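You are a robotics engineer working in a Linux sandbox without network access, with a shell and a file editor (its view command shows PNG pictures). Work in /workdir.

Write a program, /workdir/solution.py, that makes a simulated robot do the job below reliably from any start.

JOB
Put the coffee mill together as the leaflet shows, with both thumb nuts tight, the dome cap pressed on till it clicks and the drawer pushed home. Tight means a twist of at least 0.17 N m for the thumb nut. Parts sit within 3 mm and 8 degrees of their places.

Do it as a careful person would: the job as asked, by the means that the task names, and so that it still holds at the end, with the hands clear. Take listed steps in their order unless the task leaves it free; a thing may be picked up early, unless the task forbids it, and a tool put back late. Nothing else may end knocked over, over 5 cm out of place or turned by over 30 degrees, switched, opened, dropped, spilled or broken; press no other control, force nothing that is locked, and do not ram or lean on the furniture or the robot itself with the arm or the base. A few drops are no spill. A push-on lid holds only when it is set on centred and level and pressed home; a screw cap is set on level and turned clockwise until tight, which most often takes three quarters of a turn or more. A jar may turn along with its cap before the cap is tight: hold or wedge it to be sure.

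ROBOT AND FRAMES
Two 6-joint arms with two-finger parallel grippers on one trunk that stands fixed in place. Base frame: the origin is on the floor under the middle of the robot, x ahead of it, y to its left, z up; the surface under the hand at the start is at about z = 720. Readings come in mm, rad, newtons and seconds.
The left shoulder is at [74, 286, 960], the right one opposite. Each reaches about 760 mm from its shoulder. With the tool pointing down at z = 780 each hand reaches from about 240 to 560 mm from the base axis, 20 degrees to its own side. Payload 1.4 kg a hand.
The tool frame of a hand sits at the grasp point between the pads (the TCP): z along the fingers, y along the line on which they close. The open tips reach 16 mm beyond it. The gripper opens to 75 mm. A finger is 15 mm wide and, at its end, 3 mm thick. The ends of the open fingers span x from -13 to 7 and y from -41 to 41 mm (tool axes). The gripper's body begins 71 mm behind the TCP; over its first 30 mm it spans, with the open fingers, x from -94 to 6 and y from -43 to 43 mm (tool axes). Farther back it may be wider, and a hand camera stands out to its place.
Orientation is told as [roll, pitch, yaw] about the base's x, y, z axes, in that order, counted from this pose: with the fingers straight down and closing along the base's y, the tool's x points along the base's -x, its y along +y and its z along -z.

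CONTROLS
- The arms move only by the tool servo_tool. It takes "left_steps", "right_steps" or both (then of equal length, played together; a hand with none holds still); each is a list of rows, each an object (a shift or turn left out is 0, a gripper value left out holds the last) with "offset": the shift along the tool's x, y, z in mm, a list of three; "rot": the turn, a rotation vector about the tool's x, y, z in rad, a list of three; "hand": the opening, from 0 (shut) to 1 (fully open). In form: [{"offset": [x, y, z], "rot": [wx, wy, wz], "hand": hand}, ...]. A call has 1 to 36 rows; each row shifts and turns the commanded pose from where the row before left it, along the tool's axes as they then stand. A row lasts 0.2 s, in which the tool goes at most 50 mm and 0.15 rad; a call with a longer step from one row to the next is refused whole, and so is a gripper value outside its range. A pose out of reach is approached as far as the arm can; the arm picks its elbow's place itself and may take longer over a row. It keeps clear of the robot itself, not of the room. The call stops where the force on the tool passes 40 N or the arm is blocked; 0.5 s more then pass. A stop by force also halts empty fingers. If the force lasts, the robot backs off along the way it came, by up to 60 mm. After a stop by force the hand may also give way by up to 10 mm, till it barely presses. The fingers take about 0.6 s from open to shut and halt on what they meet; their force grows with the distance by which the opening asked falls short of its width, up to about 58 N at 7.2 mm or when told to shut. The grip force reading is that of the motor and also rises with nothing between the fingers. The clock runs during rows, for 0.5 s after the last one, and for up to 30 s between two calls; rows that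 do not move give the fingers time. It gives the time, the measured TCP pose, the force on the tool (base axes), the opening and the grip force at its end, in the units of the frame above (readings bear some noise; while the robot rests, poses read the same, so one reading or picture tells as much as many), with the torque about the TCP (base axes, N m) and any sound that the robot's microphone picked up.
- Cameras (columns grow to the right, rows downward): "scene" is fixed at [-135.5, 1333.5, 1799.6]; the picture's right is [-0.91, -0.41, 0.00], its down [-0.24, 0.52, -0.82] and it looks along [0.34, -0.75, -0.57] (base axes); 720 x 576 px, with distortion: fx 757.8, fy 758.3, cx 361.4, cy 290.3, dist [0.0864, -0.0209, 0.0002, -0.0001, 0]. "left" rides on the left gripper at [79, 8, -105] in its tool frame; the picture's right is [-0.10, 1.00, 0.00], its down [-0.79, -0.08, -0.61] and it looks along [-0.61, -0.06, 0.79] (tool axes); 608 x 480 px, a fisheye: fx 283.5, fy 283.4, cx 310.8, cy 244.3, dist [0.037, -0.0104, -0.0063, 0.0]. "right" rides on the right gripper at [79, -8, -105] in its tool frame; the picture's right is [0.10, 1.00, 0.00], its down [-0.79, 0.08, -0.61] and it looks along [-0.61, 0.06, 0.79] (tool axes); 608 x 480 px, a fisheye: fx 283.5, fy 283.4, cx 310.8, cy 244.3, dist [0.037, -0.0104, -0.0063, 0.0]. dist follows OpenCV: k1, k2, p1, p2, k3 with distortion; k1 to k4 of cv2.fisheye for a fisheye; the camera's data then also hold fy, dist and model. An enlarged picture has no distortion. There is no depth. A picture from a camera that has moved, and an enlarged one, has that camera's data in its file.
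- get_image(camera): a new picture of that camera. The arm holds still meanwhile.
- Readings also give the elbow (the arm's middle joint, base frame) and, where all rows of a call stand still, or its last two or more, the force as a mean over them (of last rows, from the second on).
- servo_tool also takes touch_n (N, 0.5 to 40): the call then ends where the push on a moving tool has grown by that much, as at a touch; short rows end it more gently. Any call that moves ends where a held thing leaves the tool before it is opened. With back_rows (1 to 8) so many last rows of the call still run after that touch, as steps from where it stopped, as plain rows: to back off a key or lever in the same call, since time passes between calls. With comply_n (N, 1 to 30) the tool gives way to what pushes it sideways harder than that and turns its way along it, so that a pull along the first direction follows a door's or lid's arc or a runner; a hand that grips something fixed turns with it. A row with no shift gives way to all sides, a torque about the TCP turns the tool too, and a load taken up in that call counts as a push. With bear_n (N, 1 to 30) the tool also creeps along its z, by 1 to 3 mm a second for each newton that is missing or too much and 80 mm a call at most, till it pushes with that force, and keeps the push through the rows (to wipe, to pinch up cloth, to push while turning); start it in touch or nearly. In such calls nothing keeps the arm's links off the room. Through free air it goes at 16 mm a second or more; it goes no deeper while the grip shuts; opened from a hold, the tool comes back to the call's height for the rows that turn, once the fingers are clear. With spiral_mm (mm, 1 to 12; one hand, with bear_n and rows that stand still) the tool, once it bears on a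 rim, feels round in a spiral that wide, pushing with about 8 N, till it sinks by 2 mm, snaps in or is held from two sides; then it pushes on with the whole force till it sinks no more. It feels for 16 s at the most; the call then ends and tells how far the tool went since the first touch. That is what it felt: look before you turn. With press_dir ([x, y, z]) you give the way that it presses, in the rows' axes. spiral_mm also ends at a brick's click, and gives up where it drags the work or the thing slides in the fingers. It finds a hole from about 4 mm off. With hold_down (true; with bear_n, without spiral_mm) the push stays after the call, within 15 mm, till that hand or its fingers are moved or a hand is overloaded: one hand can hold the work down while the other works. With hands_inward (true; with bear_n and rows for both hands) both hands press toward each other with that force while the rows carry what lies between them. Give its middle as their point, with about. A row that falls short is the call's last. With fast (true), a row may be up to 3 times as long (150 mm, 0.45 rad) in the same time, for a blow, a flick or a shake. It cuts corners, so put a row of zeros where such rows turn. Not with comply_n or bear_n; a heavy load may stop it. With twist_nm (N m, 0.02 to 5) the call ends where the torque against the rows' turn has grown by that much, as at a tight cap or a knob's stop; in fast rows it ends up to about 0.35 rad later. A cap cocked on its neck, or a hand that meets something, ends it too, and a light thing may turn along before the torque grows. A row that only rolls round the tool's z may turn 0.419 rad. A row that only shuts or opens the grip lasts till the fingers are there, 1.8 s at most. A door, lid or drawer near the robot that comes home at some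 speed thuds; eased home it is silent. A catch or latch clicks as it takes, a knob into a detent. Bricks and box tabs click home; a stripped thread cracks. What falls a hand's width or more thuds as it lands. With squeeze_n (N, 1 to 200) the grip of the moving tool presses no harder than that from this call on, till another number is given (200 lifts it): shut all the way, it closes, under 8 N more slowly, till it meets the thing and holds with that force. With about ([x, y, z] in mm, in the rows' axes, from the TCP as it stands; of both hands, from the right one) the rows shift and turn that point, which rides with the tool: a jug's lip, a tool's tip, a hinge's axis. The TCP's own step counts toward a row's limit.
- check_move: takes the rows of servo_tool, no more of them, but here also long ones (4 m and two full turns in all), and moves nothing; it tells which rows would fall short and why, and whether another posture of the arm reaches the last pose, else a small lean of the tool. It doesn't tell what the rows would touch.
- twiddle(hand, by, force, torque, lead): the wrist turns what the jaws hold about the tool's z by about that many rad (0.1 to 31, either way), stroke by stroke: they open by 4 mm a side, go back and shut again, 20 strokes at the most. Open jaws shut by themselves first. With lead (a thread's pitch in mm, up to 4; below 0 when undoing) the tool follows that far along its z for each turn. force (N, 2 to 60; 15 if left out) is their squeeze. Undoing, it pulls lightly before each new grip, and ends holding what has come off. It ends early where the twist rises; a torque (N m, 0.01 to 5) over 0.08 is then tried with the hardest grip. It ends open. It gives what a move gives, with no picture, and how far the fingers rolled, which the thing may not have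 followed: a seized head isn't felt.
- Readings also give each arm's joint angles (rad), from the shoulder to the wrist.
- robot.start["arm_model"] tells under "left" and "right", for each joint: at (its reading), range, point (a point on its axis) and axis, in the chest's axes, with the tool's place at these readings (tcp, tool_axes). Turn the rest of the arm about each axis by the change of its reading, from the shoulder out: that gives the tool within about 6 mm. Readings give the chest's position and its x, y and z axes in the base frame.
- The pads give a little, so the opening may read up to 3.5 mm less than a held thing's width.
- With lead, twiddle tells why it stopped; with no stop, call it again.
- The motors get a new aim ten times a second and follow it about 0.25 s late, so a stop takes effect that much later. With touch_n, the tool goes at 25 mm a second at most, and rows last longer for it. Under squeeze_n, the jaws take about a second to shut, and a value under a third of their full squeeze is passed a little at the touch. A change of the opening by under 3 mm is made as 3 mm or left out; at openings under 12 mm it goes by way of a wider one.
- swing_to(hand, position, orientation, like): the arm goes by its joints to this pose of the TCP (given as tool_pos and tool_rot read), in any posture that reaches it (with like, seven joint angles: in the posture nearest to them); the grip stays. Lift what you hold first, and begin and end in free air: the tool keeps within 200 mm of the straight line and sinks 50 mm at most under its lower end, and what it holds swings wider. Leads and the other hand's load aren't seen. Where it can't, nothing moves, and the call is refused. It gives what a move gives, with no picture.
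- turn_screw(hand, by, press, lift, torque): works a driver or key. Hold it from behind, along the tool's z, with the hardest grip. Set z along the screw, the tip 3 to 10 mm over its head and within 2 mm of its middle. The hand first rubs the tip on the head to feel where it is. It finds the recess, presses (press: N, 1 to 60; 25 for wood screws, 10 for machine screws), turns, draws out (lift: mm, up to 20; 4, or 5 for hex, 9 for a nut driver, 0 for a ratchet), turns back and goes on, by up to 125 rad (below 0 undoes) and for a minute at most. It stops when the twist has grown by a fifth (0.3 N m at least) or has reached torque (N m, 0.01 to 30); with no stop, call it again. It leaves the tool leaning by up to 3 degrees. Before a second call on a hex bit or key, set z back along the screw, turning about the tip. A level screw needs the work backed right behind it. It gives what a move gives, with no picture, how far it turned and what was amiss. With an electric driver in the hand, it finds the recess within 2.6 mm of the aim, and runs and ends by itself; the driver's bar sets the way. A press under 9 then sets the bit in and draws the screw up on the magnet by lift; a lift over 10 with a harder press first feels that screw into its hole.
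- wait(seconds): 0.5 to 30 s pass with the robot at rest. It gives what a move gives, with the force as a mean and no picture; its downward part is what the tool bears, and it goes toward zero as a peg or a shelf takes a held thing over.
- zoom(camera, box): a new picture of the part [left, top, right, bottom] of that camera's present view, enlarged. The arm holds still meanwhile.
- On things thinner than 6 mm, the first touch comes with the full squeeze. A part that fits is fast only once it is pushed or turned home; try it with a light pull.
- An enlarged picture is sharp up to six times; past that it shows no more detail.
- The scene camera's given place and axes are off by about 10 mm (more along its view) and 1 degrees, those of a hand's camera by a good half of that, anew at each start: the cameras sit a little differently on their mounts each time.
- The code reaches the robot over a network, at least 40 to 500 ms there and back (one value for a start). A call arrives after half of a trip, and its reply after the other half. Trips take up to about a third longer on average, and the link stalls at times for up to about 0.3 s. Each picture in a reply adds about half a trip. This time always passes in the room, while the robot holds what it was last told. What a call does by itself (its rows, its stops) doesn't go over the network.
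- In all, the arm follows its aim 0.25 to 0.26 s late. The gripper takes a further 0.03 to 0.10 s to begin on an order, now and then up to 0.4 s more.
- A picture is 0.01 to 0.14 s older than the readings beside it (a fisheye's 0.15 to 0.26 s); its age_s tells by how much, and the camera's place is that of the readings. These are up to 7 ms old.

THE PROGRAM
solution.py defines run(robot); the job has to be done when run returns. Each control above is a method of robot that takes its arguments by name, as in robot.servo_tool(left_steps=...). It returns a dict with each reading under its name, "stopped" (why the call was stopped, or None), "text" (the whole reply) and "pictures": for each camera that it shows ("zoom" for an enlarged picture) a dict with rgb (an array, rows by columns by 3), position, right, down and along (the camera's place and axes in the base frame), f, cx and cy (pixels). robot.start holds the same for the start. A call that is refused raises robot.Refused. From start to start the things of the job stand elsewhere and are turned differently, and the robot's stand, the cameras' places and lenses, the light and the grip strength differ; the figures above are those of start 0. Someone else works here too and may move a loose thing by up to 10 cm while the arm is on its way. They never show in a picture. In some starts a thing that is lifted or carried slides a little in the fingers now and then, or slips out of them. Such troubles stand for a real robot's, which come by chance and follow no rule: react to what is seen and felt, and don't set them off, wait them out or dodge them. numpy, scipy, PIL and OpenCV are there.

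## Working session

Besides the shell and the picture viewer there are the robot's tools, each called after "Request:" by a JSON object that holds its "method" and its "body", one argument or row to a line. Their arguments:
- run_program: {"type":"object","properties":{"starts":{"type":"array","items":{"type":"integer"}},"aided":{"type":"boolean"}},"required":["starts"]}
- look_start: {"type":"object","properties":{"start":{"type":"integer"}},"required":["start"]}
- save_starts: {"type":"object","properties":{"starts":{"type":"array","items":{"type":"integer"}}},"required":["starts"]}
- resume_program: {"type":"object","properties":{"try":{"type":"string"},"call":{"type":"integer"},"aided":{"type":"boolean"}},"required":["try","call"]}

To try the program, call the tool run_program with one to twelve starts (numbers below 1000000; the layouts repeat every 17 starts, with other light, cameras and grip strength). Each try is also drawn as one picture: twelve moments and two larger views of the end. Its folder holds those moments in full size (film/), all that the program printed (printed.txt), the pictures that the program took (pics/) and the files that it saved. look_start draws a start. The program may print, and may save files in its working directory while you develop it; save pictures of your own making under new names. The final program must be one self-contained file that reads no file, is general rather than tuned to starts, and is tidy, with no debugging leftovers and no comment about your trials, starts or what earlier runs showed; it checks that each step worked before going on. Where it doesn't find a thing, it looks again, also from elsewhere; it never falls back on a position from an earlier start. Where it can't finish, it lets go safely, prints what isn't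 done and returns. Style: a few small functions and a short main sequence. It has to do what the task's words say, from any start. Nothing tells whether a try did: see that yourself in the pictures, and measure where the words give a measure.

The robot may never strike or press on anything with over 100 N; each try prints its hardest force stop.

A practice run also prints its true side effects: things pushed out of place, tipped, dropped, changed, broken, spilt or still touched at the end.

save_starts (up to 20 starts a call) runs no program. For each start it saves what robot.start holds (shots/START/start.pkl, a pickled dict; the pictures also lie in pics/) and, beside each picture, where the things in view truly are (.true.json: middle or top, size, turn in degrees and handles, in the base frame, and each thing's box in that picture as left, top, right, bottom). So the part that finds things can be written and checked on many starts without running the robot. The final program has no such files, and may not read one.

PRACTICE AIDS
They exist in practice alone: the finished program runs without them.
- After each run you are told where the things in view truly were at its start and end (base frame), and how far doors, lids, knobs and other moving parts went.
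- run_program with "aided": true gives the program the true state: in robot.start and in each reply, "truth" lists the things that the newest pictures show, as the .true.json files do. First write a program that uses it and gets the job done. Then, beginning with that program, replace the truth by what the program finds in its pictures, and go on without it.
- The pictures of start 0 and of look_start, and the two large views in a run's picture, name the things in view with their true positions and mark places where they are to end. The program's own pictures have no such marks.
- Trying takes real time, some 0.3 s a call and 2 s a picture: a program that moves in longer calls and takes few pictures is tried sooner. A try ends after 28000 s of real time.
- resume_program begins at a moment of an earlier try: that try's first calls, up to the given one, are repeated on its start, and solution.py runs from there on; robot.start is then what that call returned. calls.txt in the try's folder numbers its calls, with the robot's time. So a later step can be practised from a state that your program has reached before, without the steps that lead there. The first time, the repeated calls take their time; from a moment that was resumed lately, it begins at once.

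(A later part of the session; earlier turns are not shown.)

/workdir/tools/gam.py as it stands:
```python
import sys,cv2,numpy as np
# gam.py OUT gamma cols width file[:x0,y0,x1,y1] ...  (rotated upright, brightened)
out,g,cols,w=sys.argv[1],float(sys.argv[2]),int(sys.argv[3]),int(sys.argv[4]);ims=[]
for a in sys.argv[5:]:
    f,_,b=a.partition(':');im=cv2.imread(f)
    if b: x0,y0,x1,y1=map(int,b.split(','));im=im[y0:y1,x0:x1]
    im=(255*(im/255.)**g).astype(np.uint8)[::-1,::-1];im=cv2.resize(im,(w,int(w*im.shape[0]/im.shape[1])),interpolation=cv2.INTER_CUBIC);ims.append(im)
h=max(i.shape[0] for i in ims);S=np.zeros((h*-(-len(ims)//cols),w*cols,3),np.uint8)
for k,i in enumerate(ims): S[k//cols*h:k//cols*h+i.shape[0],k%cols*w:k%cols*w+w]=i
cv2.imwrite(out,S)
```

```bash
cd /workdir
grep -v -e creep -e '^|' runs/037_start86/log.txt | grep -A60 'CHECKPOINT 7collar' | cut -c1-230 | head -c 8000
```

```text
CHECKPOINT 7collar 895 pics 183 t 1527.9 cpu 139.58
PLAN crank left cost 5.14 G [-7.6  0.  18. ] tilt 47.99 w 18 place None
 d175 crank 0.88 at [-194.7 -116.   -65.7] lean 1 yaw -29 moved [ 2.9  0.4  4.  -0.1  0.6  0.8]
 d176 crank 0.88 at [-194.7 -116.   -65.7] lean 1 yaw -29 moved [-0.  0.  0.  0. -0. -0.]
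 d177 crank 0.90 at [-194.2 -115.1  -65.4] lean 1 yaw -29 moved [ 0.6  0.8  0.4 -0.  -0.2  0.3]
   off [-0.7 -0.2  0.4  0.2  0.2 -0.3]
   gap 17.2
 d178 crank 0.89 at [-193.  -116.4  -40.2] lean 0 yaw -28 moved [ 0.2 -0.7 -0.1  0.5 -0.3  0.6]
CHECKPOINT crank_held 911 pics 186 t 1553.9 cpu 141.38
 d179 mill 0.69 [ 3.5  0.4  1.9  0.1 -0.7  0.9]
 d180 crank 0.89 at [ 0.7 -0.7 92.3] lean 1 yaw -91 moved [-0.   0.3 -0.   0.1 -0.1 -0.3]
 d181 spindle 0.79 at [ 0.8  0.9 -6.8] lean 0 yaw 81 moved [ 0.2  0.1 -0.9 -0.4  1.7 -8.3]
PRINT Trying again: the crank cannot be brought to its seat as it is held.
   slid 0.88 [-0.1 -0.5 -0.2 -0.1 -0.2  0.1]
   set down [-21.4 -27.9 -33.4 -39.1 -42.2 -46.9 -52.9 -53.2] [  6.2  -0.7 -12.3   0.8  -1.6   0. ]
 d182 crank 0.88 at [-111.3  178.5  -73.3] lean 1 yaw 24 moved [-0.7 -1.   0.8  0.6 -0.6 -0.6]
PLAN crank left cost 6.36 G [-4.7  0.  17.1] tilt 17.99 w 18 place [-205.2  206.1  -85.3]
 d183 crank 0.91 at [-111.5  179.2  -73.8] lean 1 yaw 24 moved [-0.1  0.6 -0.5  0.1  0.2 -0.2]
 d184 crank 0.91 at [-111.4  179.2  -73.8] lean 1 yaw 24 moved [ 0.  0. -0.  0. -0.  0.]
 d185 crank 0.91 at [-111.6  179.   -73.7] lean 1 yaw 24 moved [-0.1 -0.2  0.1 -0.2  0.2  0. ]
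   off [ 0.5  0.2  0.9  0.1 -0.4  0. ]
   gap 17.2
 d186 crank 0.89 at [-114.3  179.   -48.7] lean 1 yaw 24 moved [ 0.6  0.2 -0.3  0.2 -0.2 -0.1]
   set down [-48.1 -53.7 -60.3 -65.  -67. ] [ 1.   1.2 -0.5  0.2 -0.3  0. ]
 d187 crank 0.85 at [-205.   211.7  -84.3] lean 1 yaw -92 moved [ 0.4  1.9  0.6 -0.6  0.6 -0.2]
PLAN crank right cost 5.22 G [ 6.6 -0.  20.7] tilt 41.99 w 18 place None
 d188 crank 0.86 at [-202.9  213.2  -79.7] lean 1 yaw -92 moved [ 2.   1.4  4.6  1.9 -0.7  0.1]
 d189 crank 0.86 at [-202.9  213.2  -79.7] lean 1 yaw -92 moved [ 0.  0. -0.  0. -0. -0.]
 d190 crank 0.81 at [-202.3  211.8  -79.9] lean 1 yaw -92 moved [ 0.6 -1.4 -0.2 -0.3 -0.   0.3]
   off [-1.3  1.5  1.9  0.1 -0.1 -0.5]
 d191 crank 0.84 at [-201.4  210.6  -81. ] lean 0 yaw -92 moved [ 1.  -1.2 -1.1 -0.8  0.2 -0.4]
   off [-0.6  1.4  1.5  1.  -0.3  0.4]
   gap 17.2
 d192 crank 0.87 at [-199.6  213.1  -55.2] lean 1 yaw -92 moved [ 0.1  0.8  0.3  0.3 -0.3 -0. ]
CHECKPOINT crank_held 981 pics 198 t 1669.5 cpu 159.54
 d193 mill 0.75 [ 6.2  1.9  2.   0.7 -0.9  0.9]
 d194 crank 0.85 at [ 1.   0.4 99.3] lean 1 yaw -99 moved [ 0.4 -0.5 -0.5 -0.4  0.1 -0.4]
 d195 spindle 0.66 at [ 0.8  0.8 -7.3] lean 1 yaw 94 moved [-0.  -0.1 -0.4  0.1 -0.7 13.1]
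   #991 right servo_tool F[10.2  3.9  0.5] M[-0.04, 0.08, 0.03] gap 17.2 :: stopped in row 1 (right hand): the force on the tool passed its limit at 40 N (the readings are from after the stop); the commanded pose is now the measur
PRINT Trying again: the hand met something.
   #992 right servo_tool F[ 0.6  0.3 -2.1] M[0.02, 0.0, 0.03] gap 17.2 :: stopped in row 4 (right hand): the force on the tool passed its limit at 50 N (the readings are from after the stop); the commanded pose is now the measured
PRINT Trying again: the hand met something.
   #993 right servo_tool F[ 7.7  3.2 -0.6] M[0.04, 0.04, 0.08] gap 17.2 :: stopped in row 3 (right hand): the force on the tool passed its limit at 40 N (the readings are from after the stop); the commanded pose is now the measure
PRINT Trying again: the hand met something.
   #994 right servo_tool F[-6.4 -4.   0.5] M[0.15, -0.29, -0.1] gap 17.2 :: stopped in row 4 (right hand): the force on the tool passed its limit at 40 N (the readings are from after the stop); the commanded pose is now the measur
PRINT Trying again: the hand met something.
   #995 right servo_tool F[-3.4 -1.9  0.4] M[0.08, -0.03, -0.07] gap 17.2 :: stopped in row 3 (right hand): the force on the tool passed its limit at 40 N (the readings are from after the stop); the commanded pose is now the measu
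PRINT Trying again: the hand met something.
   #996 right servo_tool F[-1.8 -1.9  0.4] M[0.11, -0.09, -0.02] gap 17.2 :: stopped in row 4 (right hand): the force on the tool passed its limit at 40 N (the readings are from after the stop); the commanded pose is now the measu
PRINT Trying again: the hand met something.
   #997 right servo_tool F[ 2.7 -0.6 -0.7] M[0.17, -0.12, 0.01] gap 17.2 :: stopped in row 4 (right hand): the force on the tool passed its limit at 40 N (the readings are from after the stop); the commanded pose is now the measur
PRINT Trying again: the hand met something.
   #998 right servo_tool F[-6.6 -1.9  0. ] M[0.02, 0.04, 0.0] gap 17.2 :: stopped in row 4 (right hand): the force on the tool passed its limit at 40 N (the readings are from after the stop); the commanded pose is now the measured
PRINT Trying again: the hand met something.
   #999 right servo_tool F[6.  1.8 0.5] M[0.05, 0.02, -0.04] gap 17.2 :: stopped in row 4 (right hand): the force on the tool passed its limit at 40 N (the readings are from after the stop); the commanded pose is now the measured 
PRINT Trying again: the hand met something.
   #1000 right servo_tool F[-3.7 -2.3 -1. ] M[0.17, -0.09, -0.04] gap 17.2 :: stopped in row 4 (right hand): the force on the tool passed its limit at 40 N (the readings are from after the stop); the commanded pose is now the meas
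PRINT Trying again: the hand met something.
   #1001 right servo_tool F[ 3.4  2.  -0.9] M[0.09, -0.05, -0.01] gap 17.2 :: stopped in row 4 (right hand): the force on the tool passed its limit at 40 N (the readings are from after the stop); the commanded pose is now the meas
PRINT Trying again: the hand met something.
   #1002 right servo_tool F[7.1 2.1 2. ] M[-0.01, -0.02, -0.03] gap 17.2 :: stopped in row 4 (right hand): the force on the tool passed its limit at 40 N (the readings are from after the stop); the commanded pose is now the measur
```

```bash
cd /workdir && for s in 52 69 86 103 57 58; do echo == $s; grep -B7 -A3 'PRINT Trying again: the hand met' runs/037_start$s/log.txt | grep -v creep | head -14 | cut -c1-250; done | head -c 12000
```

```text
== 52
== 69
     PROBE off [-10.2  -3.2  -1.4  -0.6   3.8   0.6] gap 22.2 F [-0.8 -3.   7.9] M [-0.29, 0.15, 0.01]
   astray [-5.8 -3.1 -6.9 -0.6  1.8  0. ]
 d166 mill 0.69 [16.   8.2 -0.6 -0.8 -0.3  1. ]
 d167 nut 0.87 at [ 54.1 -57.8   5.6] lean 1 yaw -47 moved [-0.  -2.   1.2  0.7 -0.1 -1.2]
   #834 right servo_tool F[9.3 2.3 0.8] M[-0.01, 0.05, 0.01] gap 38.1 :: stopped in row 1 (right hand): the force on the tool passed its limit at 40 N (the readings are from after the stop); the commanded pose is now the measured one
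PRINT Trying again: the hand met something.
stroke right tilt 53.99 85.01 35.0
 d168 mill 0.72 [ 9.6  3.9  0.1 -0.1 -0.6  1.1]
== 86
 d103 mill 0.74 [12.5  5.   3.   0.7 -0.6 -0.2]
 d104 nut 0.87 at [ 54.3 -55.    9.3] lean 1 yaw 61 moved [ 0.2 -0.2  0.1 -0.1  0.1  0.7]
 d105 mill 0.80 [16.4  6.3  3.5  0.4 -0.5 -0. ]
 d106 nut 0.93 at [ 54.3 -55.2   9.3] lean 1 yaw 61 moved [-0.1 -0.2  0.   0.4 -0.1  0.8]
   #503 right servo_tool F[ 1.9  0.9 -0.3] M[0.05, -0.05, 0.03] gap 38.3 :: stopped in row 2 (right hand): the force on the tool passed its limit at 40 N (the readings are from after the stop); the commanded pose is now the measured one
PRINT Trying again: the hand met something.
stroke right tilt 53.99 85.01 35.0
 d107 mill 0.75 [ 5.5 -0.8  0.7  0.5 -0.7 -0.4]
--
 d192 crank 0.87 at [-199.6  213.1  -55.2] lean 1 yaw -92 moved [ 0.1  0.8  0.3  0.3 -0.3 -0. ]
CHECKPOINT crank_held 981 pics 198 t 1669.5 cpu 159.54
 d193 mill 0.75 [ 6.2  1.9  2.   0.7 -0.9  0.9]
 d194 crank 0.85 at [ 1.   0.4 99.3] lean 1 yaw -99 moved [ 0.4 -0.5 -0.5 -0.4  0.1 -0.4]
 d195 spindle 0.66 at [ 0.8  0.8 -7.3] lean 1 yaw 94 moved [-0.  -0.1 -0.4  0.1 -0.7 13.1]
== 103
 d179 mill 0.71 [17.1  6.5  1.1 -0.2 -0.4  0.8]
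 d180 nut 0.88 at [ 54.3 -55.    6.5] lean 1 yaw 18 moved [ 0.1 -0.2 -0.2 -0.1  0.2  3.6]
 d181 mill 0.70 [20.5  7.2  2.   0.1 -0.3  0.7]
 d182 nut 0.92 at [ 54.3 -54.8   6.6] lean 1 yaw 15 moved [ 0.   0.2  0.1 -0.  -0.2  1.1]
   #842 right servo_tool F[ 1.7  0.  -1.3] M[0.04, -0.06, 0.02] gap 38.6 :: stopped in row 2 (right hand): the force on the tool passed its limit at 40 N (the readings are from after the stop); the commanded pose is now the measured one
PRINT Trying again: the hand met something.
stroke right tilt 59.99 85.01 35.0
 d183 mill 0.68 [ 7.4  1.3 -0.9 -0.4 -0.6  0.6]
== 57
 d87 hopper 0.88 at [-73.2 161.6 -74.9] lean 0 yaw 0 moved [ 1.4 -1.9 -0.3 -0.3 -0.3 -0.1]
 d88 hopper 0.89 at [-73.1 161.6 -74.9] lean 0 yaw 0 moved [ 0.  0.  0. -0. -0.  0.]
 d89 hopper 0.91 at [-73.7 161.5 -75. ] lean 0 yaw 0 moved [-0.6 -0.1 -0.1 -0.  -0.  -0. ]
   off [ 0.2 -0.7  0.2 -0.  -0.1 -0.1]
   gap 21.3
   #420 left servo_tool F[-0.5 -0.3 -0.1] M[0.03, -0.01, 0.01] gap 0.0 :: stopped in row 6 (left hand): the held thing left the tool; the commanded pose is now the measured one
PRINT Trying again: the hand met something.
 d90 scan left [-106.1  171.7  126. ] t 756.3 cpu 88.8
|crank 8 0.49|crank 80 0.38|crank 81 0.34|crank 179 0.43|collar 7 0.40|collar 81 0.40|nut 10 0.36|nut 79 0.40|nut 165 0.23|cap 6 0.26|cap 84 0.51|cap 168 0.09|hopper 0 0.88
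== 58
 d73 hopper 0.84 at [-68.9 163.1 -71.7] lean 1 yaw -0 moved [ 2.1 -0.8  3.8  0.3 -0.2 -0.2]
 d74 hopper 0.84 at [-68.9 163.1 -71.7] lean 1 yaw -0 moved [ 0.  0.  0.  0. -0.  0.]
 d75 hopper 0.84 at [-68.8 162.3 -71.9] lean 1 yaw -1 moved [ 0.2 -0.8 -0.2 -0.1  0.3 -0.1]
   off [ 0.6  0.9 -0.8  0.2 -0.4 -0.1]
   gap 21.6
   #332 right servo_tool F[ 1.2  0.8 -1.2] M[0.01, 0.01, 0.02] gap 0.0 :: stopped in row 6 (right hand): the held thing left the tool; the commanded pose is now the measured one
PRINT Trying again: the hand met something.
 d76 scan left [-105.   192.4  126. ] t 438.3 cpu 86.58
|crank 10 0.61|crank 53 0.61|crank 47 0.65|crank 139 0.48|nut 10 0.32|nut 104 0.47|nut 174 0.20|collar 6 0.53|collar 85 0.56|cap 10 0.43|cap 88 0.42|cap 168 0.34|hopper 10 0.49
```

```bash
cd /workdir && grep -v -e creep -e '^|' runs/037_start69/log.txt | grep -B34 -A6 'PRINT Trying again: the hand met' | cut -c1-260 | head -c 9000; sed -n '985,993p' runs/037_start86/calls.txt
```

```text
   astray [-1.5 -3.2 -6.5 -0.9  0.8 -0.3]
 d148 mill 0.74 [10.   6.1 -0.9 -0.5 -0.4  0.5]
 d149 nut 0.84 at [ 54.  -57.7   6.1] lean 1 yaw -46 moved [-0.4 -2.7  1.5  1.1 -0.1 -0.8]
 d150 mill 0.73 [10.4  4.5  0.1  0.1 -0.5  0.5]
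 d151 nut 0.91 at [ 54.1 -55.1   4.9] lean 1 yaw -46 moved [ 0.   2.6 -1.2 -0.6  0.1 -0.2]
   firm gap 22.2 off [-19.3  -8.1 -13.6  -1.6   6.4   0.8] M 0.05 grip 50.3
     dq [-0.6 -0.8 -0.9  5.4  1.9 -0.1] q [  22.7   47.5   71.6 -168.1   26.2   19.5] rd [ 22.7  47.6   0.   85.1  -1.6  63.8 -19.5] bias [-1.8  0.6 -3.4 -0.3  0.4  0.3] F [-0.3 -3.2  4.3]
     PROBE off [-8.4 -3.6 -0.4 -0.4  3.5  0.9] gap 22.2 F [-1.3 -2.3  8.2] M [-0.21, 0.16, -0.04]
   astray [-1.8 -2.1 -5.8 -0.3  0.9 -0.1]
 d153 mill 0.72 [10.7  6.4 -0.3 -0.4 -0.4  0.5]
 d154 nut 0.86 at [ 54.2 -56.7   5.5] lean 1 yaw -46 moved [ 0.2 -1.6  0.7  0.4 -0.1 -0.5]
 d155 mill 0.73 [10.2  5.   0.1  0.1 -0.4  0.6]
 d156 nut 0.87 at [ 54.3 -55.7   4.9] lean 1 yaw -47 moved [ 0.   1.  -0.5 -0.5 -0.1 -1.6]
   firm gap 22.2 off [-7.5 -1.6 -1.9 -0.1  2.4  0.7] M 0.04 grip 57.3
     dq [-0.4 -1.2 -0.6  1.6  1.6 -0.1] q [  22.7   47.4   71.2 -171.5   26.8   20.3] rd [ 22.7  47.5   0.   84.7  -5.   63.1 -20.3] bias [-1.   1.5 -2.6 -0.2  0.1  0.1] F [-0.5 -3.   6.9]
   astray [-2.4 -3.3 -6.8 -0.4  1.3 -0.2]
 d157 mill 0.72 [11.   6.4 -0.5 -0.5 -0.4  0.6]
 d158 nut 0.89 at [ 54.1 -57.1   5.5] lean 1 yaw -46 moved [-0.2 -1.5  0.7  0.8  0.2 -0.1]
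 d159 mill 0.72 [11.5  4.8  0.8  0.2 -0.5  0.6]
 d160 nut 0.86 at [ 54.1 -55.    4.8] lean 1 yaw -44 moved [-0.   2.2 -0.7 -0.7 -0.   1.8]
   firm gap 22.2 off [-8.9 -3.2 -2.6 -0.7  3.   1.1] M 0.03 grip 56.8
     dq [-0.4 -1.  -1.1  3.1  1.9  0.1] q [  24.2   45.9   74.1 -174.5   20.2   14.4] rd [ 24.2  46.    0.   87.6  -8.1  69.8 -14.4] bias [ 0.6  0.3  0.3 -0.2 -0.4  0.1] F [-1.  -2.2  6. ]
   astray [-2.8 -1.9 -8.9 -0.3  1.3 -0.1]
 d161 mill 0.72 [13.   7.5 -0.8 -0.6 -0.2  0.6]
 d162 nut 0.87 at [ 54.  -57.6   5.7] lean 1 yaw -47 moved [-0.1 -2.6  1.1  0.6 -0.3 -1. ]
 d163 mill 0.72 [13.9  5.5  0.6  0.1 -0.4  0.7]
 d164 nut 0.92 at [ 54.1 -55.7   4.6] lean 1 yaw -48 moved [ 0.1  1.9 -1.1 -0.6  0.3 -2.4]
   firm gap 22.2 off [-28.9 -11.3 -24.   -2.6   8.7   0.8] M 0.13 grip 58.3
     dq [-0.4 -0.6  0.   7.   2.   0.1] q [  22.6   48.6   70.7 -165.6   26.5   19.9] rd [ 22.7  48.7   0.   84.3   0.8  63.6 -19.8] bias [-0.1 -0.3 -3.2 -0.3  0.2 -0.1] F [ 1.1 -1.2  3.5]
     PROBE off [-10.2  -3.2  -1.4  -0.6   3.8   0.6] gap 22.2 F [-0.8 -3.   7.9] M [-0.29, 0.15, 0.01]
   astray [-5.8 -3.1 -6.9 -0.6  1.8  0. ]
 d166 mill 0.69 [16.   8.2 -0.6 -0.8 -0.3  1. ]
 d167 nut 0.87 at [ 54.1 -57.8   5.6] lean 1 yaw -47 moved [-0.  -2.   1.2  0.7 -0.1 -1.2]
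   #834 right servo_tool F[9.3 2.3 0.8] M[-0.01, 0.05, 0.01] gap 38.1 :: stopped in row 1 (right hand): the force on the tool passed its limit at 40 N (the readings are from after the stop); the commanded pose is now the measured one
PRINT Trying again: the hand met something.
stroke right tilt 53.99 85.01 35.0
 d168 mill 0.72 [ 9.6  3.9  0.1 -0.1 -0.6  1.1]
 d169 nut 0.89 at [ 54.4 -55.8   4.4] lean 1 yaw -46 moved [ 0.3  2.  -1.2 -0.6  0.3 -0.9]
 d170 mill 0.70 [ 6.3  2.4  0.7  0.2 -0.5  1. ]
 d171 nut 0.91 at [ 54.3 -55.5   4.4] lean 1 yaw -43 moved [-0.1  0.3 -0.1 -0.4 -0.1  2.2]
   firm gap 22.2 off [-3.8 -0.8  0.1  0.1  0.7  0.9] M 0.11 grip 56.7
985 1679.3 s wait
986 1679.5 s get_image
987 1680.0 s zoom
988 1681.6 s servo_tool
989 1682.5 s servo_tool
990 1683.5 s servo_tool
991 1684.7 s servo_tool
992 1686.2 s servo_tool
993 1687.4 s servo_tool
```

```bash
cd /workdir && for s in 52 69 86 103 51 53 54 55 57 58 64 66; do echo == $s $(grep -c PROBE runs/037_start$s/log.txt); grep -e '^stroke' -e 'CHECKPOINT [0-9]' runs/037_start$s/log.txt | awk '/^stroke/{printf "[%s t%s %s>%s] ",$2,$4,$5,$6} /^CHECK/{printf "%s@%d ",$2,$7}'; echo; done
```

```text
== 52 6
0drawer@321 1bush@382 2burr@469 3spindle@526 4hopper@587 [right t53.99 90.01>35.0] [right t47.99 85.01>35.0] [right t59.99 85.01>35.0] 5nut@1616 [left t23.99 5.0>-85.01] 6nut@2379 7collar@2487 8crank@2584 9cap@2655 
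== 69 3
0drawer@280 1bush@344 2burr@390 3spindle@447 4hopper@525 [right t53.99 90.01>35.0] [right t53.99 85.01>35.0] 5nut@1272 [left t23.99 0.0>-90.01] [left t23.99 15.0>-75.01] 6nut@1602 7collar@1794 8crank@1897 9cap@2012 
== 86 0
0drawer@310 1bush@390 2burr@441 3spindle@504 4hopper@634 [right t47.99 90.01>35.0] [right t53.99 85.01>35.0] 5nut@1132 [left t23.99 -5.0>-95.01] 6nut@1459 7collar@1527 
== 103 6
0drawer@308 1bush@383 2burr@439 3spindle@518 4hopper@615 [right t53.99 90.01>35.0] [right t59.99 85.01>35.0] 5nut@1478 [left t23.99 10.0>-80.01] 6nut@1905 7collar@2012 8crank@2110 9cap@2163 
== 51 0
0drawer@359 1bush@429 2burr@491 3spindle@647 4hopper@818 [right t53.99 85.01>35.0] 5nut@1457 [left t23.99 10.0>-80.01] 6nut@1785 7collar@2139 8crank@2421 9cap@2494 
== 53 0
0drawer@456 1bush@544 2burr@605 3spindle@668 4hopper@787 [right t59.99 85.01>35.0] 5nut@1230 [left t23.99 0.0>-90.01] 6nut@1594 7collar@1808 8crank@1950 9cap@2025 
== 54 0
0drawer@285 1bush@342 2burr@412 3spindle@472 4hopper@624 [right t59.99 70.01>30.0] 5nut@1093 [left t35.99 10.0>-80.01] 6nut@1558 7collar@1756 8crank@1931 9cap@2036 
== 55 0
0drawer@358 1bush@414 2burr@467 3spindle@519 4hopper@626 [right t53.99 85.01>35.0] 5nut@2167 [left t29.99 -5.0>-95.01] 6nut@2523 7collar@2844 8crank@2944 9cap@3081 
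== 57 0
0drawer@443 1bush@556 2burr@629 3spindle@720 4hopper@883 [right t59.99 90.01>35.0] 5nut@2215 [left t23.99 45.0>-45.0] [left t23.99 15.0>-75.01] 6nut@3197 
== 58 0
0drawer@232 1bush@291 2burr@334 3spindle@409 4hopper@518 [right t59.99 90.01>35.0] 5nut@922 [left t29.99 -15.0>-105.01] 6nut@1222 7collar@1297 8crank@1351 9cap@1409 
== 64 0
0drawer@245 1bush@337 2burr@384 3spindle@439 4hopper@542 [right t47.99 85.01>35.0] 5nut@1402 [left t29.99 -10.0>-100.01] 6nut@1827 7collar@2061 8crank@2230 9cap@2363 
== 66 0
0drawer@245 1bush@305 2burr@377 3spindle@435 4hopper@532 [right t59.99 70.01>35.0] 5nut@1097 [left t29.99 5.0>-85.01] 6nut@1475 7collar@1617 8crank@1752 9cap@1806 
```

```bash
cd /workdir && ls runs/037_start{52,69,103}/d*probe* | tr '\n' ' '; python tools/gam.py /tmp/a.png 0.8 3 520 runs/037_start69/d165_probe.jpg runs/037_start69/d166_mill.jpg runs/037_start69/d168_mill.jpg runs/037_start103/d181_mill.jpg runs/037_start86/d105_mill.jpg runs/037_start86/d193_mill.jpg; grep -v -e creep -e '^|' runs/037_start103/log.txt | grep -A75 '^stroke right tilt 53' | cut -c1-200 | head -c 7000
```

```text
runs/037_start103/d142_probe.jpg runs/037_start103/d167_probe.jpg runs/037_start103/d168_probe.jpg runs/037_start103/d173_probe.jpg runs/037_start103/d178_probe.jpg runs/037_start103/d199_probe.jpg runs/037_start52/d154_probe.jpg runs/037_start52/d171_probe.jpg runs/037_start52/d176_probe.jpg runs/037_start52/d181_probe.jpg runs/037_start52/d182_probe.jpg runs/037_start52/d187_probe.jpg runs/037_start69/d127_probe.jpg runs/037_start69/d152_probe.jpg runs/037_start69/d165_probe.jpg stroke right tilt 53.99 90.01 35.0
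 d106 mill 0.69 [ 5.7  0.9 -1.  -0.5 -0.4 -0.5]
 d107 nut 0.87 at [ 54.1 -55.8   9.9] lean 1 yaw 16 moved [ 0.2 -0.4 -0.8  1.3  0.1  1.4]
 d108 mill 0.72 [ 5.1  0.2  0.1  0.1 -0.4 -0.4]
 d109 nut 0.92 at [ 54.  -54.8   9.4] lean 1 yaw 16 moved [-0.1  1.  -0.6 -0.1  0.   2.1]
   light gap 22.4 off [-4.7 -0.3 -2.5 -0.5  1.3  0.8] M 0.07 grip 21.7
     dq [ 0.  -1.1 -0.4  0.1  0.9  0.3] q [  27.7   42.5   80.9 -182.     5.8    3.7] rd [ 27.6  42.5   0.   94.5 -15.7  84.1  -3.8] bias [-0.2 -0.9 -3.2 -0.2  0.3 -0.1] F [-1.4  0.3  3.1]
   light gap 22.4 off [-7.5 -1.4 -2.1  0.1  2.6  0.8] M 0.13 grip 28.0
     dq [-0.2 -1.5 -0.4  1.3  1.5 -0.4] q [  27.4   42.2   80.8 -180.8    6.6    3. ] rd [ 27.4  42.2   0.   94.4 -14.3  83.4  -3. ] bias [-0.3 -0.6 -2.9 -0.1  0.4  0.1] F [-1.3 -1.1  4.7]
   light gap 22.4 off [-5.4 -0.5  1.6  0.2  2.3  1.2] M 0.13 grip 22.0
     dq [-0.2 -1.6 -0.7  1.3  1.8 -0. ] q [  27.3   42.1   80.3 -180.4    7.1    3.3] rd [ 27.3  42.2   0.   93.8 -14.   82.9  -3.3] bias [-0.1 -0.6 -2.7 -0.1  0.6  0.1] F [-3.4 -3.1  9.6]
   light gap 22.4 off [-7.1 -1.3 -1.4 -0.1  3.   0.9] M 0.08 grip 23.3
     dq [-0.2 -1.5 -0.7  1.7  1.4 -0.2] q [  27.4   42.3   80.2 -179.8    6.7    3.1] rd [ 27.3  42.4   0.   93.8 -13.5  83.2  -3.1] bias [-0.3 -0.5 -3.1 -0.1  0.8  0.1] F [-5.5 -3.   6.4]
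   astray [-2.2  0.3 -4.9 -0.2  0.6  0.1]
 d110 mill 0.68 [ 6.2  0.6  0.9  0.3 -0.2 -0.2]
 d111 nut 0.94 at [ 54.  -54.3   8.8] lean 1 yaw 17 moved [-0.1  0.5  0.2 -0.8 -0.2  2.3]
 d112 mill 0.73 [ 5.2  1.  -0.1 -0.  -0.4 -0.2]
 d113 nut 0.86 at [ 54.2 -55.2   8.9] lean 1 yaw 17 moved [ 0.2 -0.9  0.1  0.3 -0.   2.5]
   light gap 22.4 off [-7.  -1.4 -0.   0.   2.2  0.9] M 0.09 grip 23.4
     dq [-0.3 -1.8 -0.2  1.4  1.5 -0. ] q [  27.4   42.1   80.7 -180.8    6.7    3.4] rd [ 27.4  42.2   0.   94.3 -14.6  83.3  -3.4] bias [ 0.1  0.8 -2.4  0.   0.2  0.1] F [-4.  -3.3  8.2]
   light gap 22.4 off [-4.1  0.4 -3.4  0.3  1.5  0.7] M 0.11 grip 23.2
     dq [-0.2 -0.8 -0.4 -0.4  1.2 -0.2] q [  27.5   43.    80.7 -182.4    6.4    3.3] rd [ 27.5  43.1   0.   94.2 -16.1  83.7  -3.3] bias [-0.5  0.3 -2.2 -0.   0.4  0.1] F [-0.6 -0.1  3.2]
   astray [-0.9 -0.8 -5.3 -0.3  0.5 -0.1]
 d114 mill 0.71 [ 6.7  1.4  0.3 -0.4 -0.4 -0.2]
 d115 nut 0.93 at [ 54.1 -55.1   8.7] lean 1 yaw 16 moved [-0.1  0.1  0.1  0.4  0.1  1.2]
 d116 mill 0.72 [ 6.4  0.5 -0.   0.  -0.4 -0.1]
 d117 nut 0.88 at [ 54.2 -55.1   8.7] lean 1 yaw 12 moved [ 0.1 -0.  -0.1 -0.3 -0.1 -2.1]
   light gap 22.4 off [-8.  -1.  -2.9 -0.1  2.7  0.9] M 0.14 grip 22.2
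     dq [-0.1 -1.5 -0.6  1.7  1.8 -0.2] q [  27.4   42.6   80.2 -180.4    6.8    3.4] rd [ 27.4  42.7   0.   93.7 -14.   83.2  -3.4] bias [ 0.5 -1.4 -3.7 -0.2  0.2 -0.2] F [-3.4 -2.1  8.2]
   light gap 22.4 off [-8.8 -2.1 -4.1  0.2  2.7  1. ] M 0.11 grip 22.8
     dq [-0.2 -1.   0.   1.1  1.9 -0.3] q [  27.2   42.6   80.8 -181.     7.3    3.3] rd [ 27.2  42.7   0.   94.3 -14.7  82.8  -3.3] bias [ 1.6 -0.8  1.8  0.2 -0.2 -0. ] F [-2.9 -2.9  7.1]
   astray [-1.3 -1.6 -4.4 -0.   0.5 -0.1]
 d118 mill 0.71 [ 8.2  2.8 -0.6 -0.6 -0.4 -0.1]
 d119 nut 0.93 at [ 54.1 -55.9   8.9] lean 1 yaw 16 moved [-0.1 -0.8  0.6  0.6  0.1  2.1]
 d120 mill 0.70 [ 6.6  3.4 -0.6 -0.3 -0.3  0.1]
 d121 nut 0.91 at [ 54.  -55.3   8.7] lean 1 yaw 14 moved [-0.1  0.6 -0.2 -0.2 -0.  -0.5]
   astray [ 2.2  0.7  4.3  0.2 -0.5 -0. ]
 d122 mill 0.68 [ 8.1  1.9  1.4  0.4 -0.2  0.1]
 d123 nut 0.93 at [ 54.  -54.3   8.3] lean 1 yaw 16 moved [-0.1  1.1 -0.3 -0.9 -0.1  1.9]
 d124 mill 0.70 [ 7.5  1.2 -0.3 -0.3 -0.3 -0. ]
 d125 nut 0.90 at [ 54.  -54.9   8.4] lean 0 yaw 12 moved [ 0.  -0.7  0.1  0.1 -0.2 -2.6]
   light gap 22.4 off [-6.7 -1.   0.4 -0.1  2.   0.7] M 0.12 grip 22.4
     dq [-0.2 -1.4 -0.4  1.2  1.3 -0.2] q [  27.5   42.6   79.6 -180.1    6.4    3.7] rd [ 27.5  42.7   0.   93.2 -13.7  83.5  -3.7] bias [0. 0. 0. 0. 0. 0.] F [ 1.1 -0.7  4.1]
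   astray [-1.5  0.3 -5.2 -0.2  0.8  0.1]
 d126 mill 0.70 [ 8.7  2.4 -0.3 -0.4 -0.3  0.1]
 d127 nut 0.91 at [ 54.1 -55.8   8.7] lean 1 yaw 17 moved [ 0.1 -0.9  0.5  0.9  0.4  2.3]
 d128 mill 0.71 [ 7.8  1.1 -0.2 -0.1 -0.4 -0. ]
 d129 nut 0.91 at [ 54.1 -55.1   8.4] lean 1 yaw 12 moved [ 0.   0.7 -0.4 -0.7 -0.1 -1.9]
   light gap 22.4 off [-8.6 -1.4 -1.1 -0.4  2.5  1.1] M 0.11 grip 22.7
     dq [-0.2 -1.8 -0.5  2.3  1.7 -0. ] q [  27.4   42.6   79.7 -179.8    6.9    3.9] rd [ 27.4  42.8   0.   93.2 -13.4  83.1  -3.9] bias [ 0.2 -0.2 -3.1 -0.2 -0.1  0. ] F [-4.9 -4.1  8.1]
   astray [-0.8 -0.4 -4.5 -0.2  0.7  0. ]
 d130 mill 0.71 [ 8.9  3.1 -0.5 -0.6 -0.4  0.1]
 d131 nut 0.91 at [ 54.1 -55.8   8.6] lean 1 yaw 17 moved [ 0.  -0.7  0.4  0.8  0.   2.8]
 d132 mill 0.73 [ 7.5  3.2  0.1  0.  -0.4  0.1]
 d133 nut 0.90 at [ 54.1 -55.    8.2] lean 1 yaw 10 moved [-0.   0.8 -0.4 -0.5 -0.  -4.1]
   light gap 22.4 off [-8.5 -3.6 -1.4 -0.8  2.8  0.6] M 0.12 grip 22.0
     dq [-0.4 -0.9 -0.7  2.7  1.1 -0. ] q [  27.5   42.7   79.3 -179.1    6.3    3.7] rd [ 27.5  42.9   0.   92.8 -12.8  83.6  -3.7] bias [ 0.6  2.3  5.8  0.2 -0.7  0.1] F [-4.1 -4.4  8.3]
   astray [-2.5 -0.9 -6.3 -0.4  1.2  0.1]
 d134 mill 0.71 [ 8.8  2.5  0.3 -0.3 -0.4  0.1]
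 d135 nut 0.91 at [ 54.1 -55.4   8.3] lean 1 yaw 16 moved [ 0.1 -0.4  0.2  0.1  0.1  1.3]
 d136 mill 0.72 [ 8.9  2.1  0.3 -0.  -0.4 -0.1]
 d137 nut 0.89 at [ 54.1 -54.8   8.1] lean 1 yaw 13 moved [-0.   0.6 -0.1 -0.2 -0.1 -1.2]
   light gap 22.4 off [-9.1 -2.6 -2.1 -0.3  2.5  1.1] M 0.14 grip 22.5
     dq [-0.1 -1.1 -0.2  1.9  1.8 -0. ] q [  27.3   42.8   79.7 -180.     6.9    3.7] rd [ 27.3  42.9   0.   93.2 -13.5  83.1  -3.7] bias [ 2.2 -1.2  3.5  0.1 -0.7 -0.2] F [-7.5 -5.5  7. ]
   astray [-1.1 -0.3 -5.3 -0.1  0.7  0.2]
 d138 mill 0.71 [ 8.6  3.3 -0.5 -0.6 -0.4  0.2]
 d139 nut 0.87 at [ 54.1 -55.8   8.4] lean 1 yaw 12 moved [ 0.  -1.   0.4  0.6  0.3 -2.2]
 d140 mill 0.73 [ 8.   3.4 -0.1 -0.2 -0.4  0.2]
 d141 nut 0.92 at [ 54.1 -55.    7.9] lean 0 yaw 18 moved [-0.   0.8 -0.5 -1.  -0.2  3.8]
   light gap 22.4 off [-13.9  -5.9 -10.6  -1.6   5.1   0.3] M 0.15 grip 27.1
     dq [-0.2 -1.2 -1.   4.9  0.9 -0.5] q [  27.6   43.6   78.5 -176.7    6.3    3.5] rd [ 27.6  43.7   0.   92.  -10.3  83.6  -3.5] bias [-0.   0.7 -3.3 -0.1  0.1  0.2] F [-1.7 -3.2  7. ]
     PROBE off [-7.5 -2.6 -3.  -0.7  3.3  0.4] gap 22.4 F [-1.6 -2.1  8.3] M [-0.13, 0.31, 0.04]
   astray [-2.6 -3.4 -8.4 -0.8  1.4 -0.5]
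 d143 mill 0.70 [ 7.9  4.5 -0.6 -0.7 -0.4  0.4]
 d144 nut 0.90 at [ 54.1 -55.9   8.2] lean 1 yaw 13 moved [ 0.1 -0.9  0.5  1.   0.1 -1.6]
 d145 mill 0.71 [ 7.8  3.6  0.9  0.1 -0.4  0.3]
```

View /tmp/a.png

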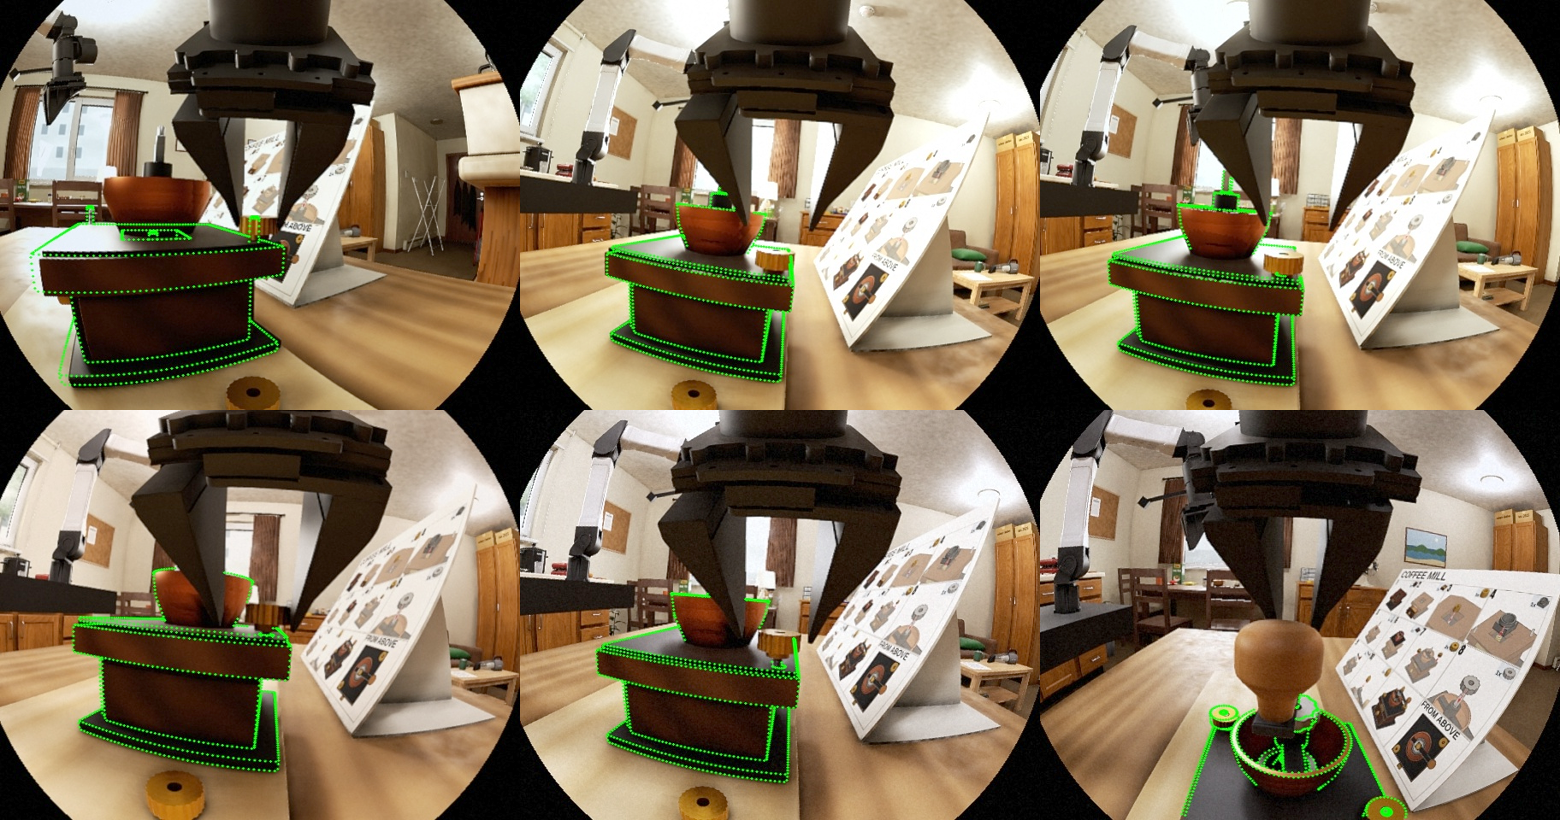

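```bash
cd /workdir && cat tools/feels.py; python tools/feels.py runs/037_start*/log.txt | head -c 3000; echo; python tools/feels.py runs/034_start*/log.txt | head -c 3000
```

```text
# per insertion: heights at which it was stuck / after feeling
import sys, re, collections
out = collections.defaultdict(list)
for path in sys.argv[1:]:
    s = ''; name = None
    for l in open(path):
        if l.startswith('CHECKPOINT') and '_held' in l: name = l.split()[1][:-5]; s = path.split('start')[1].split('/')[0] + ':'
        elif name is None: continue
        elif l.startswith('   stuck'): s += ' s%.0f' % float(l.split('[')[1].split()[2])
        elif l.startswith('   felt'): s += '>%.0f' % float(l.split('[')[1].split()[2])
        elif l.startswith('  miss'): s += ' OK%.1f' % float(l.split('[')[1].split()[2]); out[name].append(s); name = None
        elif l.startswith('PRINT'): s += ' X(' + l.strip()[24:48] + ')'; out[name].append(s); name = None
for k, v in out.items():
    print('==', k); print(' | '.join(v))
== drawer
103: OK-1.3 | 51: OK-3.5 | 52: OK-6.6 | 53: OK-4.0 | 54: OK-3.0 | 55: OK-3.7 | 57: X(drawer does not go in.) | 57: OK-3.6 | 58: OK-3.2 | 64: OK-1.2 | 66: OK-1.6 | 69: OK-1.4 | 86: OK-1.2
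== bush
103: OK0.7 | 51: s20>11 OK0.9 | 52: s20>9 OK0.8 | 53: s19>10 OK1.1 | 54: s18>4 OK0.7 | 55: OK0.4 | 57: s20>21 s20>7 OK0.5 | 58: s19>12 OK1.0 | 64: s20>8 OK0.7 | 66: s18>9 OK0.4 | 69: s20>14 OK0.8 | 86: s20>10 OK0.8
== burr
103: OK-0.4 | 51: OK-0.1 | 52: s9>6 s1 OK0.1 | 53: OK-0.3 | 54: s18>8 OK-0.0 | 55: OK-0.3 | 57: OK-0.8 | 58: OK-0.1 | 64: OK-0.6 | 66: s2>-0 OK-0.2 | 69: OK-0.1 | 86: OK-0.5
== spindle
103: s9>4 OK1.2 | 51: s17>12 s9>5 OK0.6 | 52: OK1.4 | 53: s18>11 s4 OK0.7 | 54: s18>10 OK0.8 | 55: OK0.8 | 57: s14>10 OK1.2 | 58: s18>11 s8>1 OK0.7 | 64: s18>11 OK1.4 | 66: s8>0 OK0.3 | 69: OK1.4 | 86: s18>11 OK1.3
== hopper
103: s9>6 OK0.6 | 51: s49>42 s39>34 s22>17 s17>14 s9>5 OK0.9 | 52: OK0.7 | 53: s42>29 s17>8 OK0.5 | 54: s56>47 s47>37 s38>26 s28>20 s18>12 s10>3 s1 OK0.8 | 55: s31>24 OK0.6 | 57: s4>4 s0 OK1.8 | 58: s10>4 OK0.6 | 64: s29>21 s14>10 OK0.3 | 66: s10>4 OK-0.6 | 69: s46>42 s26 OK1.0 | 86: s42>40 s6>2 OK-0.7
== nut
103: s14>14 s14>13 s14>6 OK6.7 | 103: s14>14 s16>14 s15>15 s16>7 OK6.8 | 51: s15>14 s15>15 s15>15 s15>14 s15 s14>7 OK7.7 | 51: OK8.2 | 52: OK7.9 | 52: s15>14 s15>15 s15>14 s16>14 s15 s15>14 s15>15 s15>15 s16>15 s15 s15>14 s16>15 s16>15 s16>14 s16 X(nut does not go in.) | 52: s15>8 OK7.9 | 53: s15>7 OK7.2 | 53: OK7.0 | 54: s14>14 s15>6 OK6.7 | 54: s15>14 s15>15 s15>14 s15>14 s15 OK7.5 | 55: s15>14 s15>16 s15>15 s15>15 s15 s15>15 s15>16 s15>15 s15>14 s15 s15>15 s15>15 s15>15 s15>14 s15 X(nut does not go in.) | 55: s15>14 s15>16 s15>14 s15>14 s15 s15>14 s15>15 s15>14 s15>14 s15 s15>15 s15>15 s15>15 s15>14 s15 X(nut does not go in.) | 55: s15>15 s15>14 s15>14 s15>14 s15 s15>15 s15>15 s15>15 s15>15 s15 s15>7 OK7.4 | 55: s14>7 OK7.7 | 57: s16>16 s16>16 s16>15 s16>16 s16 s16>15 s16>16 s16>16 s16>16 s16 s16>15 s16>16 s16>15 s16>15 s16 X(nut does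 not go in.) | 57: s16>15 s16>16 s16>15 s16>15 s16 s16>15 s16>15 s16>15 s16>15 s16 s16>8 OK8.8 | 57: s16>17 s16>16 s16>16 s16>16 s16 s16>16 s16>16 s16>16 s16>16 s16 s16>16 s16>16 s16>16 s16>16 s16 X(nut does not go in.) | 57: s18>18 s17>17 s17>17 s17>17 s17 s9 OK9.9 | 58: OK7.6 | 58: s14>7 OK7.8 | 64: s15>14 s15>15 s15>15 s15>14 s15 s15>15 s15>15 s15>14 s15>14 s15 s14>15 s15>15 s15>14 s15>14 s15 X(nut does not go in.) | 64: s14>8 OK7.7 | 64: s14>7 OK7.5 | 66: s13>5 OK6.3 | 66: s13>5 OK5.8 | 69: s14>7 OK7.4 | 69: s14>7 OK8.7 | 86: OK6.2 | 86: s13>6 OK6.5
== collar
103: s32>24 s21>21 s16>4 OK0.6 | 51: s22>21 s22>22 s22>21 s22>21 s22 s22>21 s22>21 s22>21 s22>21 s22 s2>0 OK0.9 | 52: s21>12 OK1.5 | 53: s20>20 s21>20 s21>20 s21>20 s21 s20>10 OK0.4 | 54: s21>21 s22>21 s22>20 s22>21 s22 s29>21 s13>2 s1 OK0.7 | 55: s20>20 s21>21 s21>20 s21>21 s21 s30>22 s21>20 s21>21 s21>20 s21 s20>20 OK0.3 | 58: s21>16 s2 OK1.3 | 64: s21>21 s22>21 s22>20 s22>21 s22 s27>22 s22>13 s11>2 s2 OK1.1 | 66: s20>20 s20>1
== drawer
34: X(drawer does not go in.) | 34: OK-3.1 | 35: OK-1.3 | 38: OK-3.5 | 39: OK-3.5 | 42: OK-3.4 | 43: OK-3.3 | 44: OK-3.9 | 45: OK-3.4 | 46: OK-3.2 | 47: OK-1.3 | 49: OK-1.7 | 50: OK-3.0
== bush
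34: s18>6 OK1.4 | 35: s21>20 s21>16 s11>7 OK1.4 | 38: OK1.5 | 39: s19>12 OK0.2 | 42: s18>6 OK0.5 | 43: s19>13 s7>0 OK0.4 | 44: OK0.6 | 45: s21>20 s20>16 s12>6 OK1.3 | 46: OK1.1 | 47: s20>18 OK1.0 | 49: s23>20 s20>16 OK0.3 | 50: s18>6 OK0.5
== burr
34: OK-0.0 | 35: OK-0.4 | 38: s20>18 s19>13 OK-0.2 | 39: OK-0.5 | 42: s16>8 s8>2 s2 OK-0.0 | 43: OK-0.7 | 44: OK-0.3 | 45: OK-0.5 | 46: s18>17 s18>13 s9>4 OK0.0 | 47: OK-0.5 | 49: s23>18 s18>13 s6>5 s2 OK-0.3 | 50: OK-0.4
== spindle
34: OK0.2 | 35: OK1.1 | 38: OK0.8 | 39: s8>1 OK0.2 | 42: s18>15 s6>2 s2 OK1.8 | 43: OK1.0 | 44: s19>19 s20>19 s19>13 s1 OK1.3 | 45: OK2.2 | 46: s9>1 OK1.4 | 47: OK1.0 | 49: OK0.4 | 50: OK0.6
== hopper
34: s44>32 OK0.1 | 35: s2>2 s2 OK0.4 | 38: s2 OK1.2 | 39: s50>43 s30>26 s18>7 OK0.7 | 42: s15>11 OK0.9 | 43: s17>11 OK1.0 | 44: s62>54 s49>45 s42>40 OK0.8 | 45: s44>40 s21>17 s17>12 s1 OK0.1 | 46: s31>25 s22>18 s8>5 s2 OK0.8 | 47: OK0.2 | 49: s16>11 OK-0.3 | 50: s15>10 s2 OK0.2
== nut
34: s14>7 OK7.2 | 34: s12>7 OK7.2 | 35: s14>6 OK7.2 | 35: s14>15 s15>7 OK7.3 | 38: s14>7 OK8.5 | 38: s15>7 OK7.6 | 39: s13>6 OK6.4 | 39: s14>15 s15>15 s15>15 s15>16 s16 s15>15 s15>16 s15>16 s15>15 s16 s15>8 OK8.1 | 42: s15>15 s15>16 s16>16 s16>16 s16 s15>15 s16>16 s15>7 OK8.4 | 42: s14>7 OK7.4 | 43: s14>15 s15>15 s15>14 s15>8 OK7.8 | 43: s15>15 s16>15 s16>16 s16>8 OK8.0 | 44: s15>15 s16>16 s16>8 OK7.7 | 44: OK8.8 | 45: OK8.0 | 45: OK7.5 | 46: s15>8 OK8.3 | 46: s13>6 OK6.3 | 47: s14>7 OK7.3 | 47: s13>14 s15>15 s15>8 OK7.4 | 49: s14>6 OK6.2 | 49: s13>6 OK6.3 | 50: s13>6 OK6.8 | 50: OK6.6
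== collar
34: s21>21 s21>21 s21>21 s21>21 s21 OK0.5 | 35: s22>20 s22>18 s9>6 s2 OK0.6 | 38: s21>21 s22>22 s22>22 s22>12 s2 OK1.4 | 39: s24>20 s22>14 s5>0 OK1.1 | 42: s21>21 s21>13 OK0.5 | 43: s22>21 s22>14 s2 OK1.6 | 44: s2>2 s1 OK2.1 | 45: s22>22 s22>13 s2 OK1.3 | 46: s21>21 s22>12 s2 OK0.5 | 47: s21>21 s21>10 OK0.7 | 49: s20>9 OK-0.4 | 50: s20>20 s21>20 s21>11 OK-0.0
== crank
34: s13>4 OK3.7 | 35: OK2.5 | 38: s12>5 OK1.7 | 39: s11>4 OK0.1 | 42: s10>6 OK3.9 | 43: s12>5 OK3.3 | 44: s13>8 OK2.0 | 45: X(hand met something.) | 45: X(crank is not where it wa) | 46: s10>-1 OK0.4 | 47: s7>3 s13>-4 X(crank has slipped.) | 47: s18>14 s12>8 OK1.1 | 49: s18>12 s12>4 OK1.3 | 50: X(hand met something.)
== cap
34: s7>8 s7>7 s7>7 s7>7 s7 s7>7 s7>7 s7>7 s7>8 s7 s7>7 s7>7 OK1.1 | 35: s9>9 s9>8 s9>3 OK1.0 | 38: s8>7 s8>8 s8>4 OK0.5 | 39: s5 X(cap does not click.) | 39: s7>7 OK-1.1 | 42: OK0.6 | 43: s10>7 s8>8 s8>7 s8>8 s8 s8>8 s5 OK0.7 | 44: s8>7 s8>2 OK1.5 | 46: s7>7 s7>8 s7>1 OK-0.6 | 47: s7>7 s7>7 s7>7 s8>3 OK-0.1 | 49: s8>7 s10>8 OK-0.9
```

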